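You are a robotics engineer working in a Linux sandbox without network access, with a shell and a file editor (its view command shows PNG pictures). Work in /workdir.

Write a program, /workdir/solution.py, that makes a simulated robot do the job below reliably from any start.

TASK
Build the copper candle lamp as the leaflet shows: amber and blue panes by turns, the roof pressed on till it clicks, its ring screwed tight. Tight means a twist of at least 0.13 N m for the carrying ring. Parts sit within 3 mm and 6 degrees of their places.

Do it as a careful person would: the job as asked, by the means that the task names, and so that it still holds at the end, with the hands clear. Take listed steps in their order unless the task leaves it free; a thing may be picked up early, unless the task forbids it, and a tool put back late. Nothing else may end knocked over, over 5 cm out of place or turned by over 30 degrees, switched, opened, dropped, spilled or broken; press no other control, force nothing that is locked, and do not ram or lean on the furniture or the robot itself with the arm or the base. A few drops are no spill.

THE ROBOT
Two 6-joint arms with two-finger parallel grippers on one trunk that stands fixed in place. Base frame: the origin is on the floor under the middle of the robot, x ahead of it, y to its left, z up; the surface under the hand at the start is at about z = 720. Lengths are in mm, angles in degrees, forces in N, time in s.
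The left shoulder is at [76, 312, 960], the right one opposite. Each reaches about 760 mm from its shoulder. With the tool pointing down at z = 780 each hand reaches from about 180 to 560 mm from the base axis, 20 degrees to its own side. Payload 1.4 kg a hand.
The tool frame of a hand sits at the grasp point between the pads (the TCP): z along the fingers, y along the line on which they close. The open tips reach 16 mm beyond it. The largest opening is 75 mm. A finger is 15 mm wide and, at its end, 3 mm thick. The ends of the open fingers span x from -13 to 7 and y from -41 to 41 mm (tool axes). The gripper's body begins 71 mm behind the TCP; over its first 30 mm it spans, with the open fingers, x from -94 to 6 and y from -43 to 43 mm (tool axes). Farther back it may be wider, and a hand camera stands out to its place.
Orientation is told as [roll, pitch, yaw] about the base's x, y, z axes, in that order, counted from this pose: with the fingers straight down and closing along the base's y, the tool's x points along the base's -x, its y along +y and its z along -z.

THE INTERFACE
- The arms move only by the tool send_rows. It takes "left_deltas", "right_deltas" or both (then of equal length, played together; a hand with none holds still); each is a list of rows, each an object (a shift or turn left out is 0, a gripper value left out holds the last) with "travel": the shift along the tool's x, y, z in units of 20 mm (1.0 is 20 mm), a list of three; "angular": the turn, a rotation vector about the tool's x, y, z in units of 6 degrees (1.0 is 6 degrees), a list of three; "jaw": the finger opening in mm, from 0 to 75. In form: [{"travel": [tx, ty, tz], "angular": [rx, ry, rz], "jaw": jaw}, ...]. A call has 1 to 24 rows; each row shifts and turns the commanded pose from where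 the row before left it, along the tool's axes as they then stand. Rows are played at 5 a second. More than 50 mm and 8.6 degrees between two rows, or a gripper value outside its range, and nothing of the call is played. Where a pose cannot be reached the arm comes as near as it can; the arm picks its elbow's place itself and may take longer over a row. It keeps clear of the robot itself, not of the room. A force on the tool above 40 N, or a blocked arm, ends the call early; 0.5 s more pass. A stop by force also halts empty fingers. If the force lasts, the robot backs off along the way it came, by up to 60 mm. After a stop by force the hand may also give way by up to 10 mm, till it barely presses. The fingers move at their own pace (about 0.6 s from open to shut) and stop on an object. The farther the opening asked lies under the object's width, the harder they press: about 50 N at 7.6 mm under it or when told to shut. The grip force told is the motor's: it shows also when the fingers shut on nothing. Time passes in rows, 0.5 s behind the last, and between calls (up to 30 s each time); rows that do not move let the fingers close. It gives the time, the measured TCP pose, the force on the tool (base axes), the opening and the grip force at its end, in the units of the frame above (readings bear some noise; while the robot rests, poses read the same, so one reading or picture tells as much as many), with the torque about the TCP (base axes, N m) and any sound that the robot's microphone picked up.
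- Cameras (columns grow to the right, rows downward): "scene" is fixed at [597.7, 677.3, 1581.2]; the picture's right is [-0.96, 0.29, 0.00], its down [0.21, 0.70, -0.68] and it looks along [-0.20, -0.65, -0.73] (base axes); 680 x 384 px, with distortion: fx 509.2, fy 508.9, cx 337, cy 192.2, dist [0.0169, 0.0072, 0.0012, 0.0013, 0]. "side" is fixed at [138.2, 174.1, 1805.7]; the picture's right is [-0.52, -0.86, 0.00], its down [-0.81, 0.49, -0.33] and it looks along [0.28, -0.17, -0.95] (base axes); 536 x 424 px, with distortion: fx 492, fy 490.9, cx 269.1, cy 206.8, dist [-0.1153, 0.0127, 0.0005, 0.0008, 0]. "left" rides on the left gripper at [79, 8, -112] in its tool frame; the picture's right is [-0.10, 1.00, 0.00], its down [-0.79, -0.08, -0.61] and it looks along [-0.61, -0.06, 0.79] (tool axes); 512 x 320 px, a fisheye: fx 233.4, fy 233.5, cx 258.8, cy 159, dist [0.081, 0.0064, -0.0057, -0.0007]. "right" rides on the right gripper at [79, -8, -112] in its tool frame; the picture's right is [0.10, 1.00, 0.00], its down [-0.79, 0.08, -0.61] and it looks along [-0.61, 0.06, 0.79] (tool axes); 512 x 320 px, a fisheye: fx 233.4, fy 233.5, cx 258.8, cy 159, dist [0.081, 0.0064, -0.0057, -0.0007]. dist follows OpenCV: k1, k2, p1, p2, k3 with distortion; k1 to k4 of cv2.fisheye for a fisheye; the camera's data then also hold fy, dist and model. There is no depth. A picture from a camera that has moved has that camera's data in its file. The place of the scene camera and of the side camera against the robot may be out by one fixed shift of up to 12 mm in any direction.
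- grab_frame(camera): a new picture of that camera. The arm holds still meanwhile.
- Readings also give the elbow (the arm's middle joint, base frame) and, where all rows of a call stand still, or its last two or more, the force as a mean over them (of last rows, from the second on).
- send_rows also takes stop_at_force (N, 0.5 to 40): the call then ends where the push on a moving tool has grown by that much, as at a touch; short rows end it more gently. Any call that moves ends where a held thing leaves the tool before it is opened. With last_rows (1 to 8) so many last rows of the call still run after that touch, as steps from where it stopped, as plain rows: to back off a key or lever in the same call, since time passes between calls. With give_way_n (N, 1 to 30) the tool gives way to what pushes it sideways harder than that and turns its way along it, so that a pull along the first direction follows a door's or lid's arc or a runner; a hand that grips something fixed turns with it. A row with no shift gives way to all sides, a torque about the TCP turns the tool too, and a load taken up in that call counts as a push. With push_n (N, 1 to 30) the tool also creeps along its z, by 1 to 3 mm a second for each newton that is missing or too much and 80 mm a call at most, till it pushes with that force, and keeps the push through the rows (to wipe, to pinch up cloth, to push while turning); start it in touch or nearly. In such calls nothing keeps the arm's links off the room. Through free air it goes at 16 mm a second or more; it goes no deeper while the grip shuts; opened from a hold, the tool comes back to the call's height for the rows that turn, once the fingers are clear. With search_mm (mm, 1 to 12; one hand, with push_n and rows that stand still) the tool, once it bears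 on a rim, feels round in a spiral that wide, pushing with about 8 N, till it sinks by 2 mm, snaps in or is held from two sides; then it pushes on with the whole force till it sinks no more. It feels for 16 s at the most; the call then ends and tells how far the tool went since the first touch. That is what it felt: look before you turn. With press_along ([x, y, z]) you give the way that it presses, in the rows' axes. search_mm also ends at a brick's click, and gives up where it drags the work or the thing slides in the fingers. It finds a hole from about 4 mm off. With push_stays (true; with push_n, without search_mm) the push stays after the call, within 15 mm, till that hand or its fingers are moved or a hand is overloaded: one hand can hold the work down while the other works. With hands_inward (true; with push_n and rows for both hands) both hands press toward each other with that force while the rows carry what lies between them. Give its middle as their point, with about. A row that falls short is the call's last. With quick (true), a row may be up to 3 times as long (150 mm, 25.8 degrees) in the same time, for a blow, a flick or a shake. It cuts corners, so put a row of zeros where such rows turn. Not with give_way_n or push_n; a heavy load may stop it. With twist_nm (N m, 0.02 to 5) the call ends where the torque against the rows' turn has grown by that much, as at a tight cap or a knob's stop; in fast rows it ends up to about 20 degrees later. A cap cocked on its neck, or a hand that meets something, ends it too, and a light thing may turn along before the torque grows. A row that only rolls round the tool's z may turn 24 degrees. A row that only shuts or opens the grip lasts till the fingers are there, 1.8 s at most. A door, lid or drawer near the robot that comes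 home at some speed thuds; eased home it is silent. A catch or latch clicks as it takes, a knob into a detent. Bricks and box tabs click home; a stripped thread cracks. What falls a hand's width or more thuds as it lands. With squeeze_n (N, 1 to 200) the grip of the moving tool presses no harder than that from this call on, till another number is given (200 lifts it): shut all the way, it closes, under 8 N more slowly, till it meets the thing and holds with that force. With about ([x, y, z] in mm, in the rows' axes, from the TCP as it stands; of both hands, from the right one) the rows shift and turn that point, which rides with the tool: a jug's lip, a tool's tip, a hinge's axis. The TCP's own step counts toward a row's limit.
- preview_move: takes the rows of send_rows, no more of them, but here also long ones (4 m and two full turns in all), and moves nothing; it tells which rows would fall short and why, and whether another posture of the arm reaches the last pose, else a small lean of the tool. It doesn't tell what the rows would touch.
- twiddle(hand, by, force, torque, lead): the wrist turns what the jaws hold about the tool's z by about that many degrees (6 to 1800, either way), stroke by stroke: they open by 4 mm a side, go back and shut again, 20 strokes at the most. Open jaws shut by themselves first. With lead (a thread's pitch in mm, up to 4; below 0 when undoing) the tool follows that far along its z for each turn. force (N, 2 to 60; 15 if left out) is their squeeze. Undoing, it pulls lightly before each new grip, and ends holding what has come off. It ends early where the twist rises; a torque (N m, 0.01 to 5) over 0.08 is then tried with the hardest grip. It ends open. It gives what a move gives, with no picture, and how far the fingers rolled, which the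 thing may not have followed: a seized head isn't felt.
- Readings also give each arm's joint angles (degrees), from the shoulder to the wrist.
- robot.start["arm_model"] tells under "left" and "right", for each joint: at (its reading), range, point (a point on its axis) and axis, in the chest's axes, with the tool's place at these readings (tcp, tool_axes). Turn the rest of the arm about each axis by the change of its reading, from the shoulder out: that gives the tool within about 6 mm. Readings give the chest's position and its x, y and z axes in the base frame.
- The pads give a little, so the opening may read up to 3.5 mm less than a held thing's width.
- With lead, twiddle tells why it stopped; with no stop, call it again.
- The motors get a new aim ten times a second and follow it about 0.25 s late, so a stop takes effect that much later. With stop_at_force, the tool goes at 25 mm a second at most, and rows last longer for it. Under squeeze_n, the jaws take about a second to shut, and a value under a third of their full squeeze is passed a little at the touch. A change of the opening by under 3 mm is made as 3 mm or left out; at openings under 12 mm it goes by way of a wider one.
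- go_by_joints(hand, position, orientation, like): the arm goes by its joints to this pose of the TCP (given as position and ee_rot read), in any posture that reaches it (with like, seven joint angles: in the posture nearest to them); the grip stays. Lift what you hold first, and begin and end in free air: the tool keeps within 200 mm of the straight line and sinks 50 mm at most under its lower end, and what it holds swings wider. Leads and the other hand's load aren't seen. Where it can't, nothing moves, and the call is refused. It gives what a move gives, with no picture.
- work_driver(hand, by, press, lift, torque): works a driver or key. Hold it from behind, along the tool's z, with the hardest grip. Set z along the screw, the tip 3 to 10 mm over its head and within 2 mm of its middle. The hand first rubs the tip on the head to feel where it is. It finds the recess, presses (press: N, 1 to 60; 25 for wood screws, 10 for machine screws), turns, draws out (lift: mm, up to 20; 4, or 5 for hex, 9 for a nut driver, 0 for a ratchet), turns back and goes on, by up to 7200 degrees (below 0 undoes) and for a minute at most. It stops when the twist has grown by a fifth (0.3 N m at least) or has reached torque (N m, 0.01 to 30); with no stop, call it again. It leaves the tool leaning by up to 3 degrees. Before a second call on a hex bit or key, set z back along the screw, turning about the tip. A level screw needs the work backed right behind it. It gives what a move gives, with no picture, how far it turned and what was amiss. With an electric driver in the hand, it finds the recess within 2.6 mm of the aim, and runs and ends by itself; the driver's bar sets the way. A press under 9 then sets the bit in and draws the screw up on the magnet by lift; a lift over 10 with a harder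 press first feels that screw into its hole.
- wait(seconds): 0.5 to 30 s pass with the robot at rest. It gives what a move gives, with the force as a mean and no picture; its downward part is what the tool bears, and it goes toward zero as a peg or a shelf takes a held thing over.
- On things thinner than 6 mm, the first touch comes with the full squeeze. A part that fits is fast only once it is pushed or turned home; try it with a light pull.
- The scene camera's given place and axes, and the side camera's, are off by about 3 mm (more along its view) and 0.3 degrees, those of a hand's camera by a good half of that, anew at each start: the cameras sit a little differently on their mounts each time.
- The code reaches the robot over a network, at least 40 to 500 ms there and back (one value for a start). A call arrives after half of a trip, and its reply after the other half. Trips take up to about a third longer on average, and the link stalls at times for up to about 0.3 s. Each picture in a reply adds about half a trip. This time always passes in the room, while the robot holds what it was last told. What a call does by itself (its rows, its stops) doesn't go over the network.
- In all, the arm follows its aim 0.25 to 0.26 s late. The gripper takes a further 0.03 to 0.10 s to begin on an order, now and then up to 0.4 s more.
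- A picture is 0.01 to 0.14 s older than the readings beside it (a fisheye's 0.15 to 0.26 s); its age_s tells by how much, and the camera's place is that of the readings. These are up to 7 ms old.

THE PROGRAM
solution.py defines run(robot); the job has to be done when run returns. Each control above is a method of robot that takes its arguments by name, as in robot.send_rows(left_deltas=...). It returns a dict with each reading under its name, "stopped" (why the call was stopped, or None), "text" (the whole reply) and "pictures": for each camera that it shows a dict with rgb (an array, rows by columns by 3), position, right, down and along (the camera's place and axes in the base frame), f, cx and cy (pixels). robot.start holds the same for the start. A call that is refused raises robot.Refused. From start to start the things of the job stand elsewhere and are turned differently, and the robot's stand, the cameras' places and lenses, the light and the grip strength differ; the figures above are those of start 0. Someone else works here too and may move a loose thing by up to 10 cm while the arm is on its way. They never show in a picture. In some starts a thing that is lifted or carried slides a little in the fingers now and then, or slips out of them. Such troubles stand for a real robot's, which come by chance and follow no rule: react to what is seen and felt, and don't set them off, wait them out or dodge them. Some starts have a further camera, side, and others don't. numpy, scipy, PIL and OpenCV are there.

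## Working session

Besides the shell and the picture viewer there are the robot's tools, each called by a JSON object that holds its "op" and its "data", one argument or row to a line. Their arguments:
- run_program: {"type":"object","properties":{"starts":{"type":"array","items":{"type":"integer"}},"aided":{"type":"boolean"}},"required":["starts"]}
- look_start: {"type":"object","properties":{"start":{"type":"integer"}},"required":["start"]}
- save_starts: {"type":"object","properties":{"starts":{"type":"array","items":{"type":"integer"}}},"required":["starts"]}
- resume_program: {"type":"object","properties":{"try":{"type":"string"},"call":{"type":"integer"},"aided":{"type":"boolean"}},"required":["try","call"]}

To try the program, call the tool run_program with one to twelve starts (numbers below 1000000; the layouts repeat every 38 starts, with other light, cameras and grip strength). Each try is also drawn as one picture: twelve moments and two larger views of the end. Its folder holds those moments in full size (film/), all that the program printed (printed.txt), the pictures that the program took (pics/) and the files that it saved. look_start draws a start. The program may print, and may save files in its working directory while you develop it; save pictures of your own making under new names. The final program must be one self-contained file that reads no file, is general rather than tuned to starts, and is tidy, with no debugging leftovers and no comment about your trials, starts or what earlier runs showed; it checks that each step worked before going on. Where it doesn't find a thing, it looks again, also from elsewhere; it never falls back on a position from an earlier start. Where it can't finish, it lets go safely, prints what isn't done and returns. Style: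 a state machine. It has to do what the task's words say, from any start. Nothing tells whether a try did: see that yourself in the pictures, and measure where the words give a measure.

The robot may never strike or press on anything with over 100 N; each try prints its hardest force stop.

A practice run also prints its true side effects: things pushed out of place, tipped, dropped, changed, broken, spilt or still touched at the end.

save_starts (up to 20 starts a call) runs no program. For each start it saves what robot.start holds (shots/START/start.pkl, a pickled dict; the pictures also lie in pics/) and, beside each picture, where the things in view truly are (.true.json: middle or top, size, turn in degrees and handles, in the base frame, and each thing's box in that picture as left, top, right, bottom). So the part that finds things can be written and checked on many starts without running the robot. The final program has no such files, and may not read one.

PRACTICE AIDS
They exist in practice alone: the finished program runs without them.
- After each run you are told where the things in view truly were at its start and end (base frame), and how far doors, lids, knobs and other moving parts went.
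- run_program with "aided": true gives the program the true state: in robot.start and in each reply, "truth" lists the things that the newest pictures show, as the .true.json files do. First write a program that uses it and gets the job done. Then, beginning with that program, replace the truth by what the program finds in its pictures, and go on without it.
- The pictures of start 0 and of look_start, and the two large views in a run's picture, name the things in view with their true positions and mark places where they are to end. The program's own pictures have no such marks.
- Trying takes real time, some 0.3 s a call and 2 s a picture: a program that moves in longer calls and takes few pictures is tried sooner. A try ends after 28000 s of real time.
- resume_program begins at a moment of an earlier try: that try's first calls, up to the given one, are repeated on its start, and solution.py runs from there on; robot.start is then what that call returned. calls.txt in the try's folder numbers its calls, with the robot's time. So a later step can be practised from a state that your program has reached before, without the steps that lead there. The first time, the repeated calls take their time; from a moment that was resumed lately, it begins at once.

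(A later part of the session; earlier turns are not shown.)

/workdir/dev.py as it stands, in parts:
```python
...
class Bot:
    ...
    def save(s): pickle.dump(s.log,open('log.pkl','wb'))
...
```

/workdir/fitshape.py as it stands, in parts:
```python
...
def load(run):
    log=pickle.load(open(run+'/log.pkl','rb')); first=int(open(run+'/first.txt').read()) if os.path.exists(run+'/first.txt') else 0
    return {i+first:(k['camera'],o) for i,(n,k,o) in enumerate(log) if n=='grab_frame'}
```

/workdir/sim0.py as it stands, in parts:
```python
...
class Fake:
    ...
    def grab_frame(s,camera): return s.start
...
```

```bash
cd /workdir; cmp final.py solution.py; for s in 187 191; do python - <<E
import json,glob,os
fs=sorted(glob.glob('runs/071_start$s/pics/*.json'))
out=[]
for f in fs:
    d=json.load(open(f)); p=d['position']
    out.append('%s(%d,%d,%d)'%(os.path.basename(f)[:-5].replace('_left','L').replace('_right','R'),*p))
print($s,' '.join(out[55:150]))
E
done; grep -v "send_rows\|grab_frame" runs/071_start187/calls.txt | tr '\n' ';'; echo; grep -v "send_rows\|grab_frame" runs/071_start191/calls.txt | tr '\n' ';'
```

```text
187 152L(373,115,916) 161L(266,100,902) 164L(524,218,984) 167L(443,35,983) 169L(454,47,992) 173L(447,31,1028) 175L(345,76,951) 177L(357,85,922) 179L(365,89,901) 181L(367,88,902) 185L(366,84,994) 187L(218,156,1028) 193L(407,238,921) 197R(152,-58,995) 199R(401,-50,1049) 201R(385,-30,994) 203L(204,176,972) 207L(233,129,1056) 209L(235,127,1052) 211L(235,126,1050) 213L(235,126,1050) 215L(234,125,1050) 217L(236,126,1049) 219L(236,127,1049) 222L(235,127,1038) 224L(235,127,1030) 229L(236,125,993) 232L(273,185,950) 239L(293,132,948) 241L(506,264,994) 245L(441,72,996) 247L(321,206,994) 250L(337,368,996) 252L(234,188,856) 255L(390,223,976) 257L(204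,245,1116) 259L(264,131,1090) 261L(279,258,1091) 263L(269,144,1108) 265L(290,78,1081) 269R(203,-240,1113) 271R(262,-125,1089) 273R(285,-250,1090) 275R(269,-133,1108) 277R(285,-69,1081) 280L(210,154,978) 283L(484,284,922) 285L(266,258,890) 287L(413,14,926) 293L(353,-11,911) 297L(509,262,995) 299L(379,201,997) 301L(269,206,992) 303L(315,73,924) 306L(473,332,923) 309L(381,165,993) 311L(174,222,1116) 313L(205,131,1092) 315L(278,236,1089) 317L(273,91,1108) 319L(263,77,1081) 322R(175,-219,1113) 324R(207,-123,1088) 327R(282,-227,1092) 329R(269,-78,1108) 331R(261,-67,1082) 333R(289,34,956) 335R(504,-15,899) 337R(484,-24,897) 339R(294,85,950) 346R(261,95,911) 348R(493,-73,878) 351L(228,181,871) 353L(289,179,922) 355L(369,277,989) 359L(330,182,991) 361L(285,339,974) 363L(172,236,1115) 365L(223,127,1091) 367L(260,250,1089) 369L(258,122,1109) 371L(259,78,1080) 374R(176,-231,1114) 377R(219,-122,1089) 379R(267,-241,1090) 381R(255,-112,1107) 383R(257,-69,1081) 386L(206,201,976) 388L(176,188,991) 391L(363,336,920) 394L(141,210,995) 400L(373,175,999) 402L(532,341,943) 405L(439,71,998) 407L(303,183,990)
191 141L(422,153,917) 144L(432,157,897) 146L(434,153,893) 149L(432,153,991) 152L(263,-39,1019) 154L(267,-40,1016) 156L(269,-42,1016) 158L(267,-42,1016) 160L(268,-42,1001) 163L(268,-41,994) 168L(267,-43,960) 172L(339,237,926) 174L(356,241,896) 176L(370,241,877) 178L(373,239,876) 181L(371,239,974) 184L(394,50,1007) 186L(396,55,991) 188L(395,52,994) 190L(395,51,994) 192L(394,50,994) 194L(394,49,985) 197L(393,50,1014) 199L(393,54,989) 201L(394,54,989) 203L(394,55,981) 205L(394,56,972) 211L(395,53,940) 214L(438,241,925) 216L(456,242,895) 218L(468,244,876) 220L(472,245,877) 224L(471,247,974) 227L(503,168,1006) 229L(507,173,994) 232L(505,172,979) 234L(505,172,971) 239L(509,170,939) 243L(379,152,968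) 245L(388,153,935) 247L(395,153,911) 250L(395,154,1009) 252L(333,122,1035) 254L(334,121,1031) 257L(335,121,1013) 259L(335,121,1006) 264L(335,119,974) 267L(442,157,929) 269L(459,156,896) 272L(473,156,877) 275L(472,156,973) 277L(362,-19,1010) 279L(365,-17,999) 281L(364,-20,996) 283L(363,-21,996) 285L(364,-20,983) 288L(363,-20,975) 293L(367,-22,943) 296L(389,238,931) 298L(405,240,901) 300L(408,240,896) 303L(420,242,882) 305L(421,240,877) 313L(338,206,899) 315L(559,346,988) 319L(545,144,990) 322L(522,112,880) 324L(451,239,827) 326L(476,241,805) 328L(475,237,806) 330L(490,240,789) 335L(496,240,825) 340R(355,-186,1005) 342R(347,-160,979) 344R(341,-144,965) 353L(350,258,814) 360L(350,264,811) 365R(359,-185,1005) 367R(344,-161,980) 369R(340,-143,967) 378L(353,260,814) 382R(355,-186,1005) 384R(344,-159,978) 386R(338,-143,965) 395L(352,258,813) 399R(353,-174,1010) 401R(342,-149,981) 403R(336,-133,965) 412L(351,260,819) 416R(359,-175,1013) 418R(346,-149,985) 420R(340,-134,970)
130 196.4 s wait;159 244.7 s wait;200 308.9 s wait;250 399.7 s wait;299 486.3 s wait;350 578.4 s wait;400 665.2 s wait;452 756.7 s wait;
271 383.1 s wait;308 448.0 s wait;315 462.4 s wait;331 488.8 s wait;347 518.0 s wait;363 547.0 s wait;
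```

View /workdir/runs/071_start187/film.png

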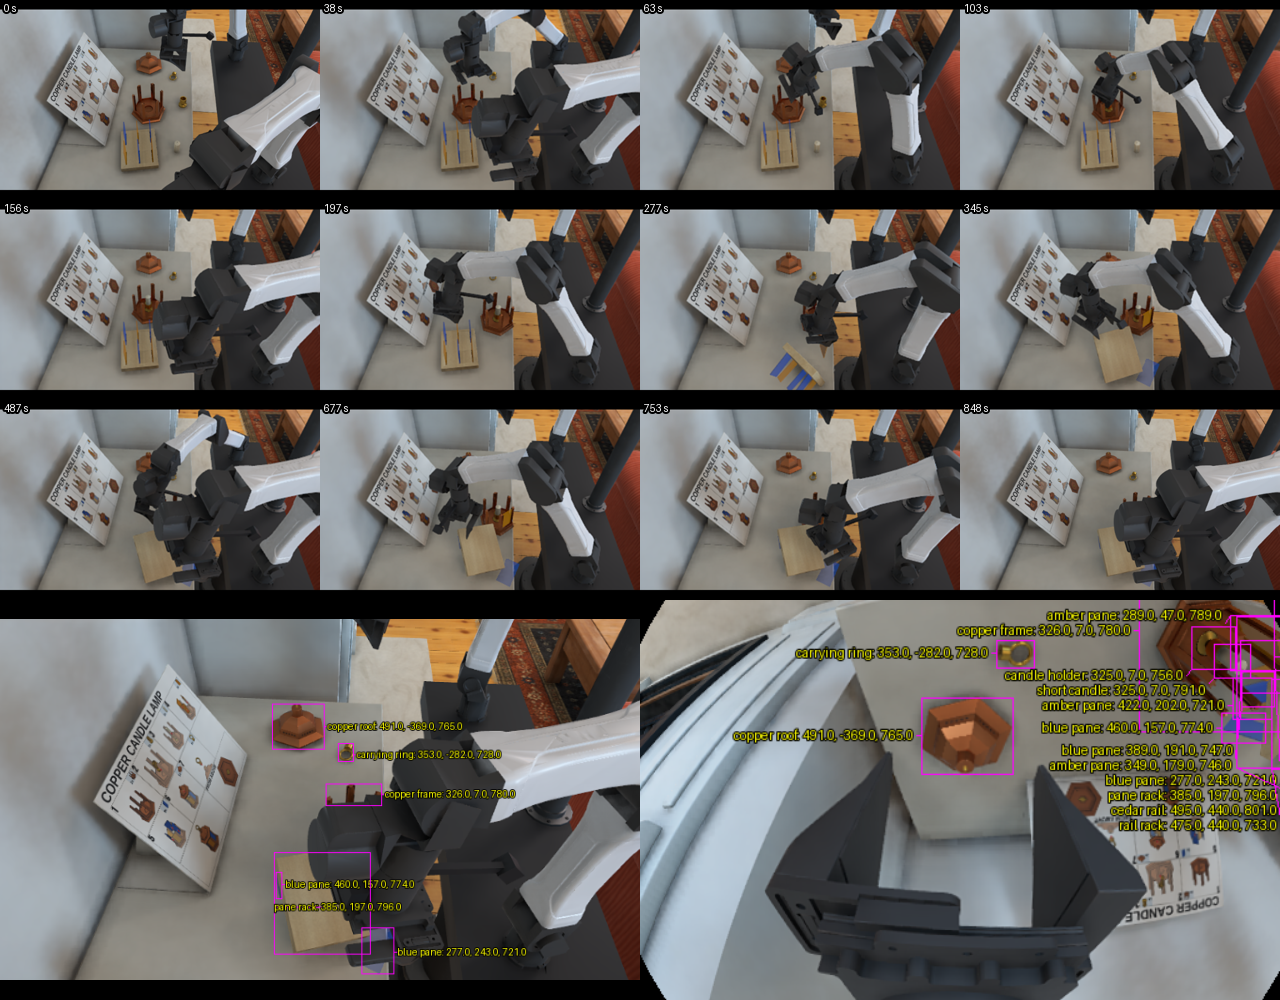

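View /workdir/runs/071_start191/film.png

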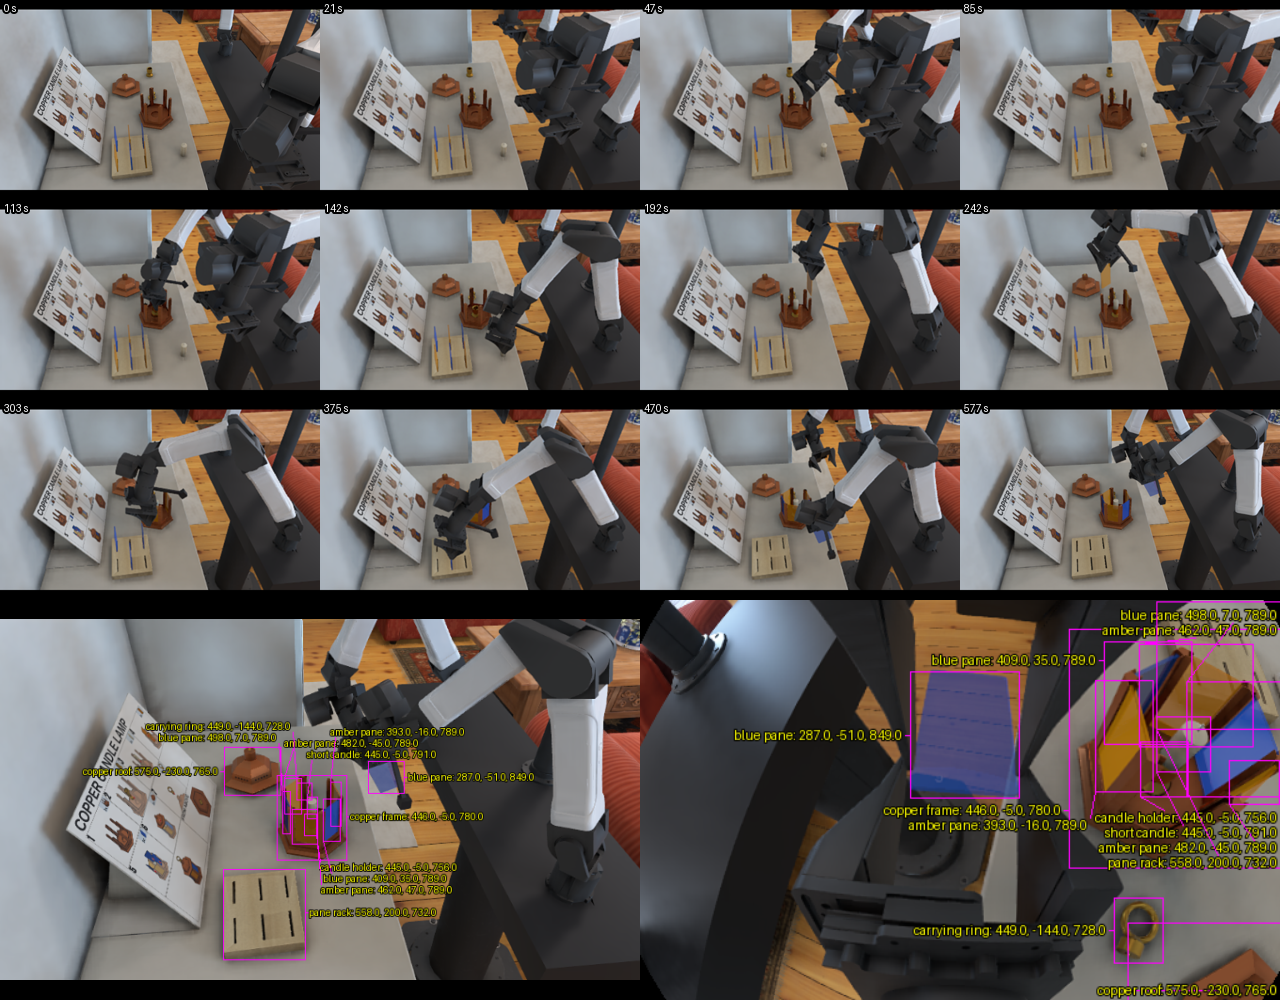

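```bash
cd /workdir && cat > tmp/sheet.py <<'E'
import sys,glob
from PIL import Image, ImageDraw
run=sys.argv[1]; ids=[int(a) for a in sys.argv[3:]]
im=Image.new('RGB',(512*3,320*((len(ids)+2)//3)))
for i,k in enumerate(ids):
    f=glob.glob(f'runs/{run}/pics/{k:03d}_*.png')[0]
    t=Image.open(f).convert('RGB'); ImageDraw.Draw(t).text((4,4),f.split('/')[-1],fill='yellow'); im.paste(t,(512*(i%3),320*(i//3)))
im.save(sys.argv[2])
E
ls runs/071_start187/pics/*.png | sed 's/.*\///' | sed -n 50,62p | tr '\n' ' '; python tmp/sheet.py 071_start187 tmp/m.png 150 152 161 164 167 173 175 179 181 185 187 193; python tmp/sheet.py 071_start191 tmp/m2.png 305 313 322 326 330 335 340 342 344 353 360 369; sed -n 122,162p runs/071_start187/calls.txt | tr '\n' ';'
```

```text
133_left.png 135_left.png 137_left.png 144_left.png 148_left.png 150_left.png 152_left.png 161_left.png 164_left.png 167_left.png 169_left.png 173_left.png 175_left.png 122 186.9 s send_rows;123 187.0 s grab_frame;124 189.0 s send_rows;125 189.1 s grab_frame;126 190.9 s send_rows;127 191.0 s grab_frame;128 193.1 s send_rows;129 194.8 s send_rows;130 196.4 s wait;131 197.5 s send_rows;132 199.1 s send_rows;133 200.2 s send_rows;134 202.5 s send_rows;135 202.6 s grab_frame;136 208.0 s send_rows;137 208.1 s grab_frame;138 213.8 s send_rows;139 215.0 s send_rows;140 215.2 s grab_frame;141 217.2 s send_rows;142 217.4 s grab_frame;143 222.0 s send_rows;144 223.6 s send_rows;145 223.7 s grab_frame;146 226.7 s send_rows;147 226.8 s grab_frame;148 228.8 s send_rows;149 228.9 s grab_frame;150 230.7 s send_rows;151 230.8 s grab_frame;152 232.1 s send_rows;153 232.3 s grab_frame;154 234.2 s send_rows;155 236.9 s send_rows;156 237.0 s grab_frame;157 242.7 s send_rows;158 242.8 s grab_frame;159 244.7 s wait;160 245.7 s send_rows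;161 246.8 s send_rows;162 251.3 s send_rows;
```

View /workdir/tmp/m.png

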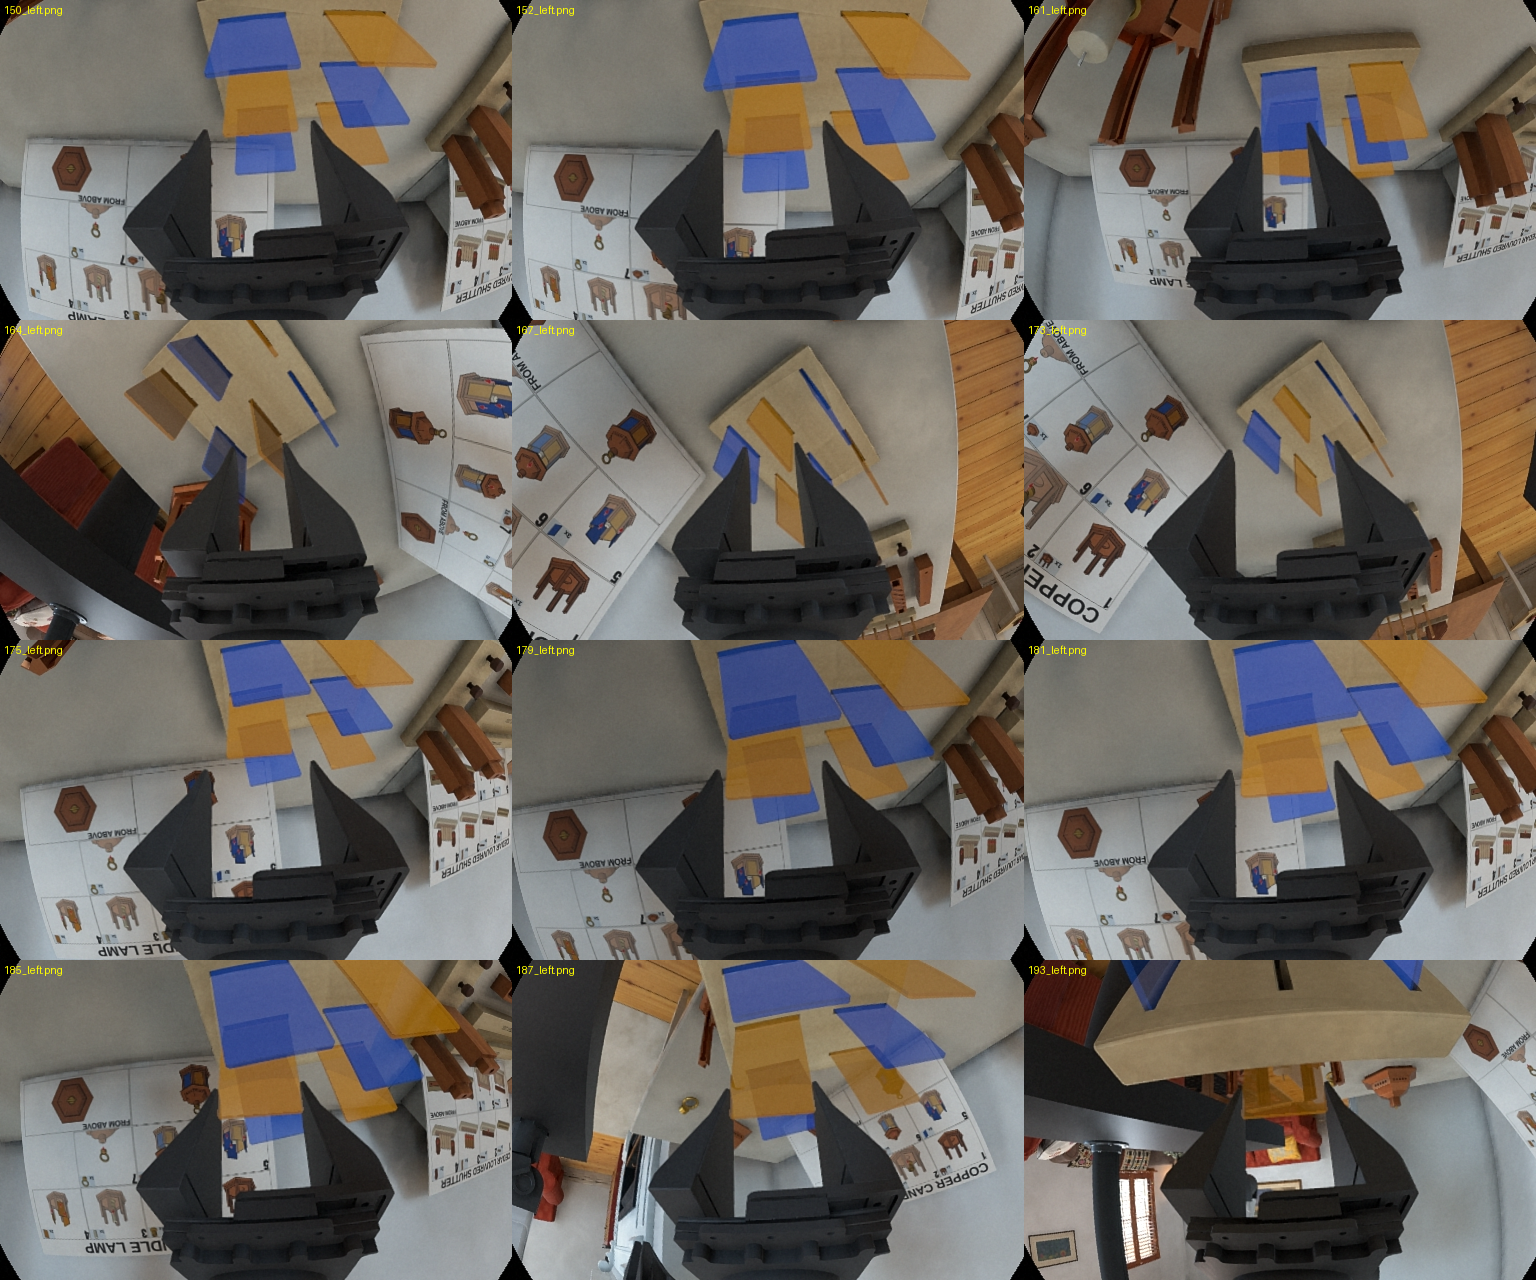

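View /workdir/tmp/m2.png

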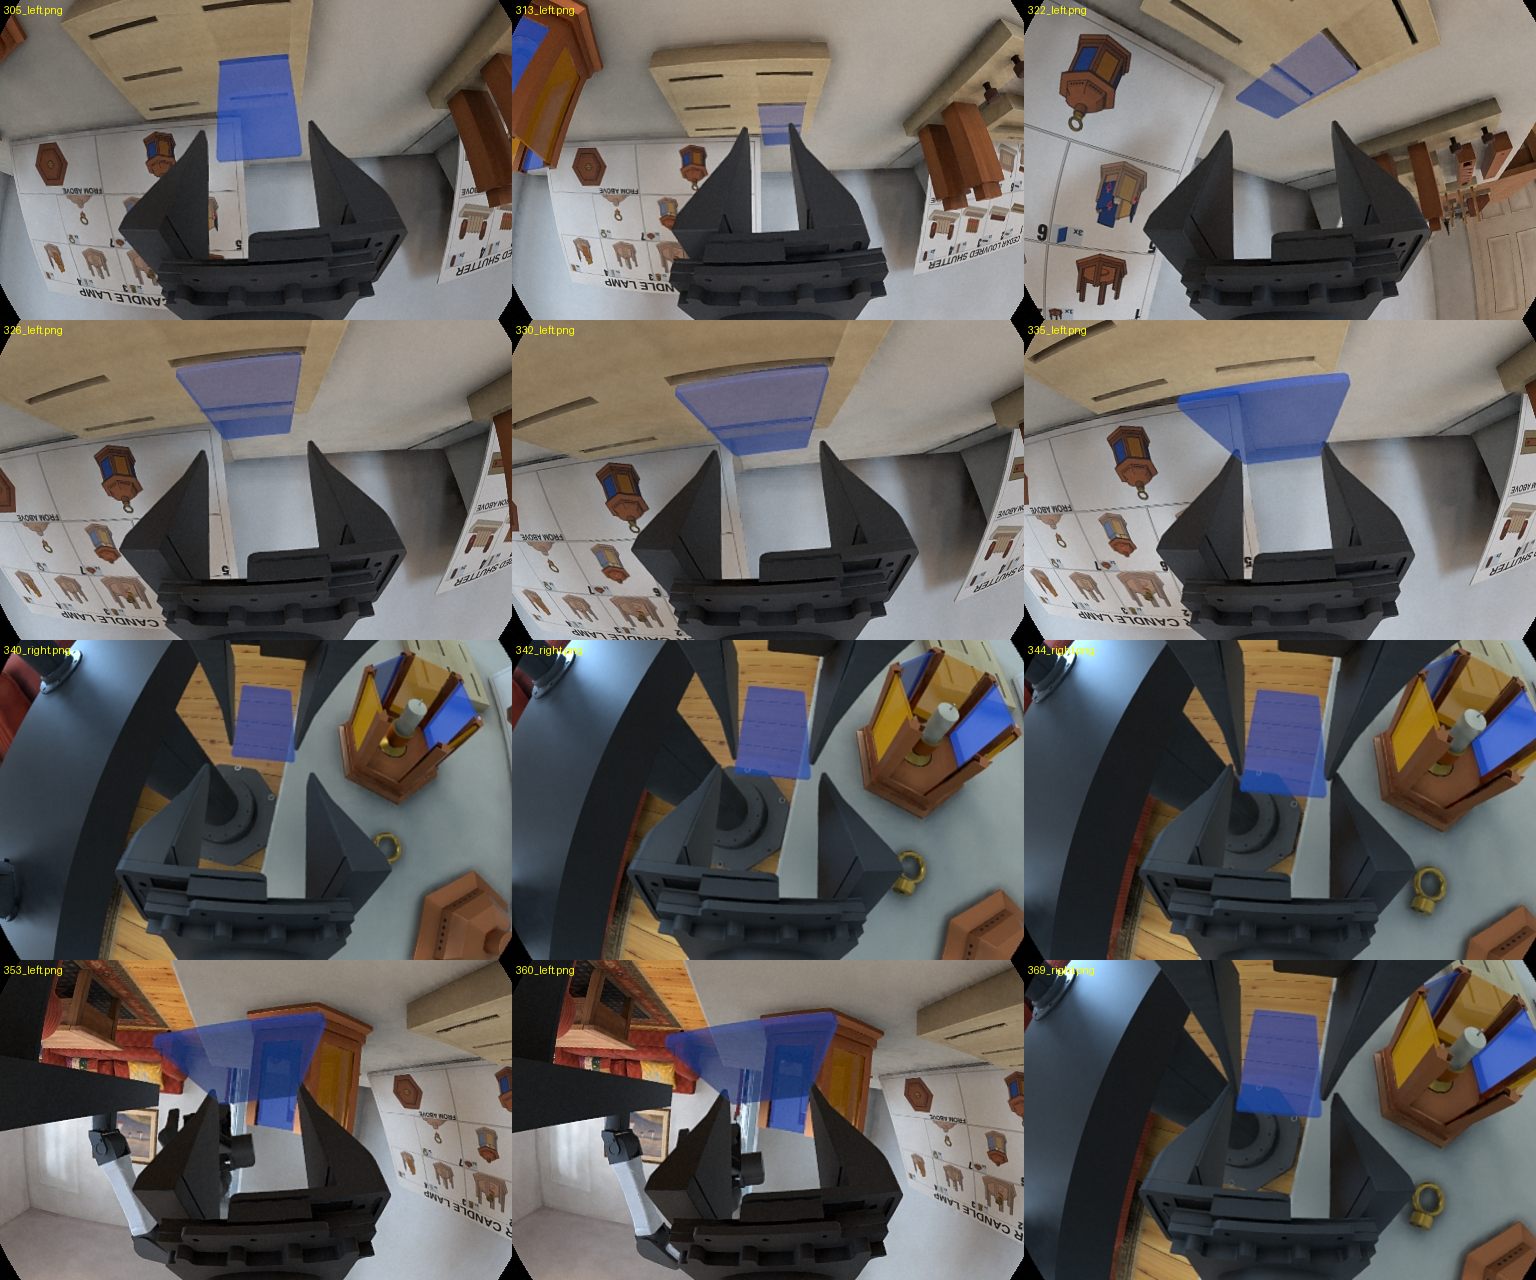

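```bash
cd /workdir && cat dev_resume.py; sed -n 799,1073p final.py
```

```text
import sys; sys.path.insert(0,'/workdir')
from proxy import *
def main(p):
    lines=[l.split() for l in open('/workdir/resume.txt') if l.strip()]
    path,*opts=min(lines,key=lambda l: np.abs(np.subtract(Up(open('/workdir/runs/'+l[0],'rb')).load()[0].reply['left_position']+[0],p.start['left_position']+[0])).sum()+np.abs(np.subtract(Up(open('/workdir/runs/'+l[0],'rb')).load()[0].reply['right_position'],p.start['right_position'])).sum())
    job,name=restore('/workdir/runs/'+path)
    job.__dict__.setdefault('snug',False); job.scout.room=job.room
    stop=[o for o in opts if o.isdigit()]
    for o in opts:
        if o.startswith('lost:'):
            job.reply=p.start; job.setbacks=0; job.trouble=Lost(o[5:]); name='recover'
            for a in job.arms.values():
                if a.held: job.things[a.held_name]=Thing(a.held.shape,shift(*eval(opts[-1]),TABLE))
                a.held=a.held_name=None; a.mishaps.clear(); a.resume()
    first=getattr(job,name)
    job.survey=lambda: (job.__dict__.pop('survey'), first())[1]
    if stop:
        n=len(job.left)-int(stop[0]); g=Job.choose
        Job.choose=lambda j: j.withdraw if len(j.left)<=n else g(j)
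    job.run()
def run(robot): guarded(robot,main)
class Arm:
    """One arm, commanded in calibrated poses.

    The first joint has play: play is how far its motor stands ahead of the arm, lead how far it is aimed ahead.
    mishaps are the poses at which something went wrong lately.
    """

    def __init__(self, job, side):
        self.job, self.side = job, side
        self.held = self.held_name = self.held_width = None
        self.play = self.lead = 0.0
        self.aim_joints, self.mishaps = self.joints, []

    def reading(self, name):
        return self.job.reply[f"{self.side}_{name}"]

    @property
    def joints(self):
        joints = solve_joints(self.side, read_pose(self.job.reply, self.side))
        joints[0] -= self.play
        return joints

    @property
    def pose(self):
        return self.job.calibration.tool(self.side, self.joints)

    @property
    def aim(self):
        return self.job.calibration.tool(self.side, self.aim_joints)

    @property
    def other(self):
        return self.job.arms["left" if self.side == "right" else "right"]

    def joints_for(self, tool):
        return self.job.calibration.joints_for(self.side, tool)

    def margin(self, *tools):
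        return min(joint_margin(self.joints_for(tool)) for tool in tools)

    def spheres(self, joints, opening, load=None):
        """Centres and radii of spheres that cover the arm, its hand and the load."""
        links, tool = arm_chain(self.side, joints + self.job.calibration.errors(self.side)[:6] + sag(joints))
        links = np.vstack([np.linspace(links[0], links[1], 5)[2:], np.linspace(links[1], links[2], 8)[1:], links[3:]])
        centres, radii = hand_spheres(tool, opening, load)
        return np.vstack([links, centres]), np.r_[np.full(len(links), 34.0), radii]

    def gauge(self, opening=None, load=None, ignore=(), alone=False):
        """A function that gives the free space to the bounds, the things and the robot at given joint angles.

        Alone, the other arm is parked.
        The robot keeps its wrists well apart and its hands off its body, so these count with more room.
        """
        opening = self.reading("opening") if opening is None else opening
        distances, guard, other = self.job.room.gauge(ignore), solids_gauge([(np.eye(4), BODY_GUARD)]), self.other
        centres, radii = other.spheres(other.joints_for(other.parking) if alone else other.joints, OPEN, other.held)
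        keep = (radii > 0) | (np.arange(len(radii)) % 5 == 0)
        centres, radii = centres[keep], radii[keep]
        hand, hand_sizes = hand_spheres(np.eye(4), opening)

        def free_space(joints):
            points, sizes = self.spheres(joints, opening, load)
            to_arm = cdist(points, centres) - radii - sizes[:, None] - 15
            to_wrists = to_arm - WRIST_GUARD * (radii > 30) - WRIST_GUARD * (sizes > 30)[:, None]
            to_body = guard(apply(forward(self.side, joints), hand)) - hand_sizes
            return np.r_[(distances(points) - sizes).min(1), min(to_arm.min(), max(min(to_wrists.min(), to_body.min()), 0))]
        return free_space

    def shuns(self, tool):
        """How near a pose is to that of a mishap, from 0 to 1."""
        return max((ramp(sum(gap(tool, mishap)), 45, 15) for mishap in self.mishaps), default=0)

    # -- moving

    def resume(self):
        """Lets the next move count from where the arm is instead of where it was aimed."""
        self.aim_joints, self.lead = self.joints, self.play

    def follow(self, path, **options):
        """Plays a list of joint angles, one row each; returns why it stopped, if it did."""
        for first in range(0, len(path), 24):
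            motors = [self.aim_joints + np.eye(6)[0] * self.lead]
            for joints in path[first:first + 24]:
                if abs(joints[0] - self.aim_joints[0]) > 0.01:
                    self.lead = np.copysign(HEADING_PLAY, joints[0] - self.aim_joints[0])
                self.aim_joints = joints
                motors.append(joints + np.eye(6)[0] * self.lead)
            tools = [forward(self.side, joints) for joints in motors]
            steps = [inverse(a) @ b for a, b in zip(tools, tools[1:])]
            rows = [{"travel": list(step[:3, 3] / 20), "angular": list(turn_vector(step) / 6)} for step in steps]
            stopped = self.send(rows, [joints[0] for joints in motors], **options)
            if stopped:
                return stopped
        return None

    def send(self, rows, headings=(), **options):
        heading, self.play = self.joints[0], 0.0
        self.job.reply = self.job.robot.send_rows(**{self.side + "_deltas": rows}, **options)
        self.job.sounds.update(re.findall("[a-z]+", self.job.reply.get("heard") or ""))
        stopped = self.job.reply["stopped"] or next((key for key in self.job.reply if "out of reach" in key), None)
        motor = self.joints[0]
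        for passed in [] if stopped else [each for each in headings if abs(each - motor) > 0.5]:
            heading = np.clip(heading, passed - HEADING_PLAY, passed + HEADING_PLAY)
        self.play = np.clip(motor - heading, -HEADING_PLAY, HEADING_PLAY)
        if stopped:
            self.resume()
            self.other.resume()
        self.check_hold()
        return stopped

    def glide(self, *goals, speed=60.0, spin=25.0, rest=0, **options):
        """Moves on straight lines from the last aim through the goals."""
        path, last = [], self.aim
        for goal in goals:
            length, angle = gap(last, goal)
            count = int(np.ceil(max(5 * length / speed, 5 * angle / spin, 1)))
            path += [self.joints_for(between(last, goal, (k + 1) / count)) for k in range(count)]
            last = goal
        if min(joint_margin(joints) for joints in path) < min(0, joint_margin(self.aim_joints)) - 1.5:
            raise Trouble(f"the {self.side} arm can't reach along its line")
        return self.follow(path + path[-1:] * rest, **options)

    def stretch(self, a, b, step, angle):
        """Joint angles from a to b, with the hand's points at most a step apart."""
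        ends = [forward(self.side, a + share * (b - a)) for share in np.linspace(0, 1, 7)]
        length, turned = np.max([gap(p, q) for p, q in zip(ends, ends[1:])], axis=0) * 6.3
        count = int(np.ceil(max(length / step, turned / angle, 1)))
        return [a + (b - a) * (k + 1) / count for k in range(count)]

    def route(self, goal, free_space, wanted):
        """Corner points (joint angles) of a free way to the goal: straight, or up and over; None if there is none."""
        start, end = self.joints, self.joints_for(goal)
        ends = [(forward(self.side, joints), free_space(joints) - 1.5) for joints in (start, end)]
        shunned, verdicts = max(0.3, self.shuns(self.pose), self.shuns(goal)) + 0.1, {}

        def free(joints):
            tool = forward(self.side, joints)
            needed = np.min([room + 0.1 * max(sum(gap(tool, at)) - 15, 0) for at, room in ends], axis=0)
            return np.all(free_space(joints) >= np.minimum(needed, wanted)) and self.shuns(tool) < shunned

        def passable(a, b):
            key = (tuple(a), tuple(b))
            if key not in verdicts:
                steps = self.stretch(a, b, 10, 4)
                verdicts[key] = all(free(joints) for joints in steps[::4] + steps)
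            return verdicts[key]

        def corners(joints):
            tool = forward(self.side, joints)
            inward = unit((SHOULDER[self.side] - tool[:3, 3]) * [1, 1, 0])
            moves = [up * UP + back * inward + aside * np.cross(UP, inward) for up in (30, 70, 120, 180, 240)
                     for back in (0, 40, 90, 150) for aside in (0, -70, 70)]
            found = [solve_joints(self.side, shift(*move) @ tool) for move in moves]
            return [joints] + [each for each in found if joint_margin(each) > 1.5]

        def length(way):
            return sum(np.linalg.norm((b - a) * [1, 1, 1, 0.5, 0.5, 0.3]) + 3 * np.any(a != b) for a, b in zip(way, way[1:]))

        if passable(start, end):
            return [start, end]
        ways = sorted(([start, a, b, end] for a in corners(start) for b in corners(end)), key=length)
        neutral = np.array([-25.0 * np.sign(SHOULDER[self.side][1]), 0, 85, 70, 0, 0])
        ways = ways[:600] + [[start, a, neutral, b, end] for _, a, b, _ in ways[:600]]
        for way in ways:
            legs = list(zip(way, way[1:]))
            if all(passable(a, b) for a, b in legs[:1] + legs[:0:-1]):
                return way
        return None

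    def travel(self, *goals, exactly=True):
        """Goes to the first of some poses to which there is a free way.

        Unless it has to get there exactly, it may stay where the robot holds it back from its other arm or its body.
        """
        free_space = self.gauge(load=self.held)
        way = next(filter(None, (self.route(goal, free_space, wanted) for wanted in (22, 10) for goal in goals)), None)
        if way is None:
            raise Trouble(f"the {self.side} arm finds no free way")
        step, angle = (22, 6) if self.held else (32, 7.5)
        path = [joints for a, b in zip(way, way[1:]) for joints in self.stretch(a, b, step, angle)]
        self.resume()
        if self.follow(path + path[-1:]) and (exactly or self.job.reply["stopped"]):
            raise Trouble(f"the {self.side} arm was stopped on its way")

    @property
    def parking(self):
        """Where the hand is out of the other's way, as far out as the room allows."""
        at = np.array([290, 370 if self.side == "left" else max(self.job.room.right + 80, -350), 1030])
        return tool_pose(at, bearing(at - SHOULDER[self.side]), 10)

    @property
    def parked(self):
        return gap(self.pose, self.parking)[0] < 25

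    def park(self):
        if not self.parked:
            self.travel(self.parking)

    def press(self, force, rows=2, **options):
        """Pushes straight down; with search_mm it feels round for the way in."""
        self.send([{}] * rows, push_n=force, press_along=list(-self.pose[2, :3]), **options)
        self.resume()

    def lift_off(self, height=25):
        """Rises from what the hand has pressed on; only in free air does it show where the arm is aimed."""
        self.glide(shift(z=height) @ self.aim, rest=1)
        self.resume()

    def nudge(self, move, speed=45.0):
        """Makes a move (base frame); a short one counts from the aim, which friction holds a little off the hand."""
        short = max(gap(move @ self.pose, self.pose)[0], gap(self.aim, self.pose)[0]) < 10
        goal = between(self.aim, move @ self.aim, 0.7) if short else shift(z=-TRAIL) @ move @ self.pose
        if self.glide(goal, speed=speed, rest=2):
            raise Trouble(f"the {self.side} arm was stopped")

    def twist(self, axis, angle, step, **options):
        """Turns clockwise about an upright axis while pressing lightly down; tells how far it went."""
        self.resume()
        start = self.pose
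        path = [self.joints_for(turn_about(axis, (0, 0, -each)) @ start) for each in np.arange(step, angle + 0.1, step)]
        self.follow(path, push_n=4, press_along=list(-start[2, :3]), **options)
        self.resume()
        return -turn_vector(self.pose @ inverse(start))[2]

    # -- gripping

    def jaws(self, opening, squeeze=200):
        self.send([{"jaw": float(opening)}], squeeze_n=squeeze)
        return self.reading("opening")

    def close_on(self, handling):
        """Shuts the fingers; tells whether they stopped at the part's width."""
        return -min(5, handling.width / 2) < self.jaws(0, handling.squeeze) - handling.width < 3

    def hold(self, name, where):
        """Records a part as held; the fingers have brought its axis to their middle."""
        place = inverse(self.pose) @ where
        on_axis = apply(place, apply(inverse(place), PAD) * UP)
        self.held = Thing(SHAPES[name], shift(y=-on_axis[1]) @ place, self)
        self.held_name, self.held_width = name, self.reading("opening")

    def release(self, by=10):
        self.held = self.held_name = None
        self.jaws(min(self.reading("opening") + by, OPEN))
        self.resume()

    def check_hold(self):
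        """Notices a part that has left the fingers, and records it as missing below the hand."""
        if self.held and self.reading("opening") < max(self.held_width - 6, self.held_width / 2):
            name, room = self.held_name, self.job.room
            room.things[name] = Thing(self.held.shape, settled(self.held.shape, self.held.pose))
            room.missing.add(name)
            self.held = self.held_name = None
            raise Trouble(f"the {name} has slipped out of the fingers")

    # -- looking

    def look(self):
        picture = self.job.robot.grab_frame(camera=self.side)["pictures"][self.side]
        return View(self.side, picture, self.job.calibration, self.play)

    @property
    def eye(self):
        """The camera's place in the tool's frame."""
        return self.job.calibration.mount(self.side)[:3, 3]

    def viewpoints(self, target, distance, leans=(0, 10, 20, 30, 40), asides=(0,)):
        """Free poses from which the camera sees a point past the fingertips, in the picture's middle or aside."""
        free_space, line = self.gauge(load=self.held), bearing(target - SHOULDER[self.side])
        tools = [tool_pose(target, line + yaw, lean) @ shift(*-self.eye - distance * unit(np.array([-0.35, aside, 0.937])))
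                 for yaw, lean, aside in itertools.product(range(-90, 91, 15), leans, asides)]
        return [tool for tool in tools
                if self.margin(tool) > 3 and free_space(self.joints_for(tool)).min() > 20 and not self.shuns(tool)]
```

```bash
cd /workdir && sed -n 1363,1402p final.py; sed -n 702,735p final.py; cat > solution.py <<'E'
import numpy as np
def show(tag,o):
    print(tag,o.get('left_position'),o.get('left_ee_rot'),o.get('left_force'),o.get('left_ft_torque'),o.get('left_opening'))
    for t in o.get('truth') or []:
        if 'pane' in t['name']: print('   ',t['name'],t['centre'],t['yaw'],t['tilt'],t.get('foot_top_z'))
def run(robot):
    show('start',robot.start)
    show('pic',robot.grab_frame(camera='left'))
E
```

```text
                return shift(z=place[2, 3]) @ turn(z=bearing(place[:3, 0]))
        return None

    def sight_cup(self, view):
        """Refines the lamp's place by the rim of the holder's cup, if that shows."""
        frame, holder = self.things["frame"], self.things["holder"]
        rim = Sighting(view.without(self.hiding(view, "holder")), CUP_RIM, holder.pose, LEVEL, (5, 4, 3, 2, 2))
        if rim.match > 0.65 and rim.shown > 0.4:
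            frame.pose = shift(*(rim.pose - holder.pose)[:3, 3]) @ frame.pose

    @staticmethod
    def sight_across(view, arm):
        """Fits only where the held part shows across the fingers, so that it counts as the same camera sees the lamp."""
        arm.held.pose = Sighting(view, arm.held.shape, arm.held.pose, SIDEWAYS, (4, 3, 2, 2), arm.pose).pose

    def sight_held(self, view, arm, spread=UNMOVED):
        """Brings the record of how a part sits in the hand up to date; it may have slid or swung between the pads.

        The candle hangs straight, and its outline would not tell a swing.
        """
        held, pads = arm.held, arm.pose @ shift(*PAD)
        view = view.without([thing for thing in self.things.values() if thing.shape.colour is held.shape.colour is copper])
        sighting = kept = Sighting(view, held.shape, held.pose, spread, (4, 3, 2, 2), pads)

        def slid(downs, swings, needed):
            swings, loose = ((0,), JUST_GRIPPED) if held.shape is CANDLE else (swings, np.maximum(spread, SLIPPED))
            guesses = [shift(z=-down) @ turn_about(pads[:3, 3], swing * pads[:3, 1]) @ held.pose
                       for down in downs for swing in swings]
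            best = max((Sighting(view, held.shape, guess, loose, (8, 5, 3, 2, 2), pads) for guess in guesses),
                       key=lambda each: each.support)
            return best if best.match > max(sighting.match + 0.15, needed) else sighting

        if sighting.match < 0.85:
            sighting = slid((-5, 0, 3, 6), range(-14, 15, 7), 0.55)
        if sighting.match < 0.6:
            sighting = slid(range(-24, 25, 6), range(-42, 43, 7), 0.75)
        if sighting is not kept or spread is not UNMOVED:
            held.pose = sighting.pose
        return sighting

TRAIL = 2.0
WRIST_GUARD = 27.0
TRUNK = [block((-500, 160), (-450, 450), (850, 895)), block((-500, 130), (-450, 450), (0, 895))]
BODY_GUARD = [block((-500, 176), (-450, 450), (850, 900))] + [cylinder(70, 900, 1040, x, y) for x, y, _ in SHOULDER.values()]


def hand_spheres(tool, opening, load=None):
    """Centres and radii of spheres that cover a hand and its load."""
    finger = FINGER + [0, opening / 2, 0]
    bare = np.vstack([finger, finger * [1, -1, 1]] + ([apply(load.place, load.shape.hull)] if load else []))
    return apply(tool, np.vstack([HAND_BODY[:, :3], bare])), np.r_[HAND_BODY[:, 3], np.zeros(len(bare))]


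def spheres_apart(one, other):
    """The gap between two sets of spheres; all but the fingers are to keep some room to spare."""
    sizes = one[1][:, None] + other[1]
    return (cdist(one[0], other[0]) - sizes - 12 * (sizes > 0)).min()


def solids_gauge(groups):
    """A function that gives each point's distance to the nearest of some (pose, solids) groups."""
    frames = np.array([inverse(where) for where, solids in groups for _ in solids])
    solids = np.vstack([solids for _, solids in groups])
    turns, shifts = frames[:, :3, :3].transpose(0, 2, 1), frames[:, None, :3, 3]
    return lambda points: solid_distances(points @ turns + shifts, solids).min(0)


def settled(shape, where):
    """The nearest pose in which a shape rests on the table."""
    rests = [rest @ turn(z=yaw) for rest, _ in shape.rests for yaw in (0, 180)]
    rest = max(rests, key=lambda rest: rest[2, :3] @ where[2, :3])
    turned = (where @ inverse(rest))[:2, :2]
    level = turn(z=np.degrees(np.arctan2(turned[1, 0] - turned[0, 1], turned.trace()))) @ rest
    return shift(*(apply(where, shape.centre) - apply(level, shape.centre))[:2], TABLE) @ level
```

{"op": "resume_program", "data": {
  "try": "071_start187",
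  "call": 153,
  "aided": true
}}

```text
start 187: the program ran to its end; ended at 233 s after 1 calls; force stops 0; side effects: none; picture: runs/072_start187/film.png
truly, at the start (base frame, mm): copper frame middle [457.0, -40.0, 780.0], turned -164.0 degrees; candle holder middle [302.0, -92.0, 743.0], turned -65.0 degrees; short candle middle [323.0, 156.0, 750.0], turned -102.0 degrees; amber pane middle [416.0, 198.0, 777.0], turned -79.0 degrees; blue pane middle [432.0, 114.0, 777.0], turned -79.0 degrees; amber pane middle [481.0, 123.0, 777.0], turned -79.0 degrees; blue pane middle [465.0, 208.0, 777.0], turned -79.0 degrees; amber pane middle [514.0, 217.0, 777.0], turned -79.0 degrees; blue pane middle [530.0, 132.0, 777.0], turned -79.0 degrees; copper roof middle [491.0, -369.0, 765.0], turned -80.0 degrees; carrying ring middle [353.0, -282.0, 728.0], turned 166.0 degrees; button peg middle [390.0, 440.0, 748.0], turned 180.0 degrees; button peg middle [440.0, 440.0, 748.0], turned 180.0 degrees; cedar rail middle [495.0, 440.0, 801.0], turned -90.0 degrees; drilled stile middle [340.0, 700.0, 738.0], turned -90.0 degrees; rail rack middle [475.0, 440.0, 733.0], turned -90.0 degrees
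truly, at the end (base frame, mm): copper frame middle [326.0, 7.0, 780.0], turned -137.0 degrees; candle holder middle [325.0, 7.0, 756.0], turned 6.0 degrees; short candle middle [325.0, 7.0, 791.0], turned -98.0 degrees; amber pane middle [416.0, 198.0, 777.0], turned -79.0 degrees; blue pane middle [432.0, 114.0, 777.0], turned -79.0 degrees; amber pane middle [482.0, 117.0, 783.0], turned -79.0 degrees; blue pane middle [465.0, 208.0, 777.0], turned -79.0 degrees; amber pane middle [514.0, 217.0, 777.0], turned -79.0 degrees; blue pane middle [530.0, 132.0, 777.0], turned -79.0 degrees; copper roof middle [491.0, -369.0, 765.0], turned -80.0 degrees; carrying ring middle [353.0, -282.0, 728.0], turned 166.0 degrees; pane rack middle [473.0, 165.0, 732.0], turned -79.0 degrees; candle lamp leaflet middle [709.0, -50.0, 853.0], turned -90.0 degrees; cedar rail middle [495.0, 440.0, 801.0], turned -90.0 degrees; cedar rail middle [555.0, 440.0, 801.0], turned -90.0 degrees; button peg middle [440.0, 440.0, 748.0], turned 180.0 degrees
start [480.0, 113.0, 827.4] [11.4, -21.6, 5.3] [-0.7, 1.0, 0.9] [0.07, -0.01, -0.01] 65.9
    amber pane [416.0, 198.0, 777.0] -79.0 0 [728.0, 826.0]
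    blue pane [432.0, 114.0, 777.0] -79.0 0 [728.0, 826.0]
    amber pane [482.0, 117.0, 783.0] -79.0 9 [730.0, 835.0]
    blue pane [465.0, 208.0, 777.0] -79.0 0 [728.0, 826.0]
    amber pane [514.0, 217.0, 777.0] -79.0 0 [728.0, 826.0]
    blue pane [530.0, 132.0, 777.0] -79.0 0 [728.0, 826.0]
    pane rack [473.0, 165.0, 732.0] -79.0 0 [720.0, 744.0]
pic None None None None None
    amber pane [416.0, 198.0, 777.0] -79.0 0 [728.0, 826.0]
    blue pane [432.0, 114.0, 777.0] -79.0 0 [728.0, 826.0]
    amber pane [482.0, 117.0, 783.0] -79.0 9 [730.0, 835.0]
    blue pane [465.0, 208.0, 777.0] -79.0 0 [728.0, 826.0]
    amber pane [514.0, 217.0, 777.0] -79.0 0 [728.0, 826.0]
    blue pane [530.0, 132.0, 777.0] -79.0 0 [728.0, 826.0]
    pane rack [473.0, 165.0, 732.0] -79.0 0 [720.0, 744.0]
```

{"op": "save_starts", "data": {
  "starts": [187,191,195]
}}

```text
shots/187: start.pkl, pics/000_scene.true.json, pics/000_right.true.json, pics/000_left.true.json, pics/000_side.true.json
shots/191: start.pkl, pics/000_scene.true.json, pics/000_right.true.json, pics/000_left.true.json, pics/000_side.true.json
shots/195: start.pkl, pics/000_scene.true.json, pics/000_right.true.json, pics/000_left.true.json, pics/000_side.true.json
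```

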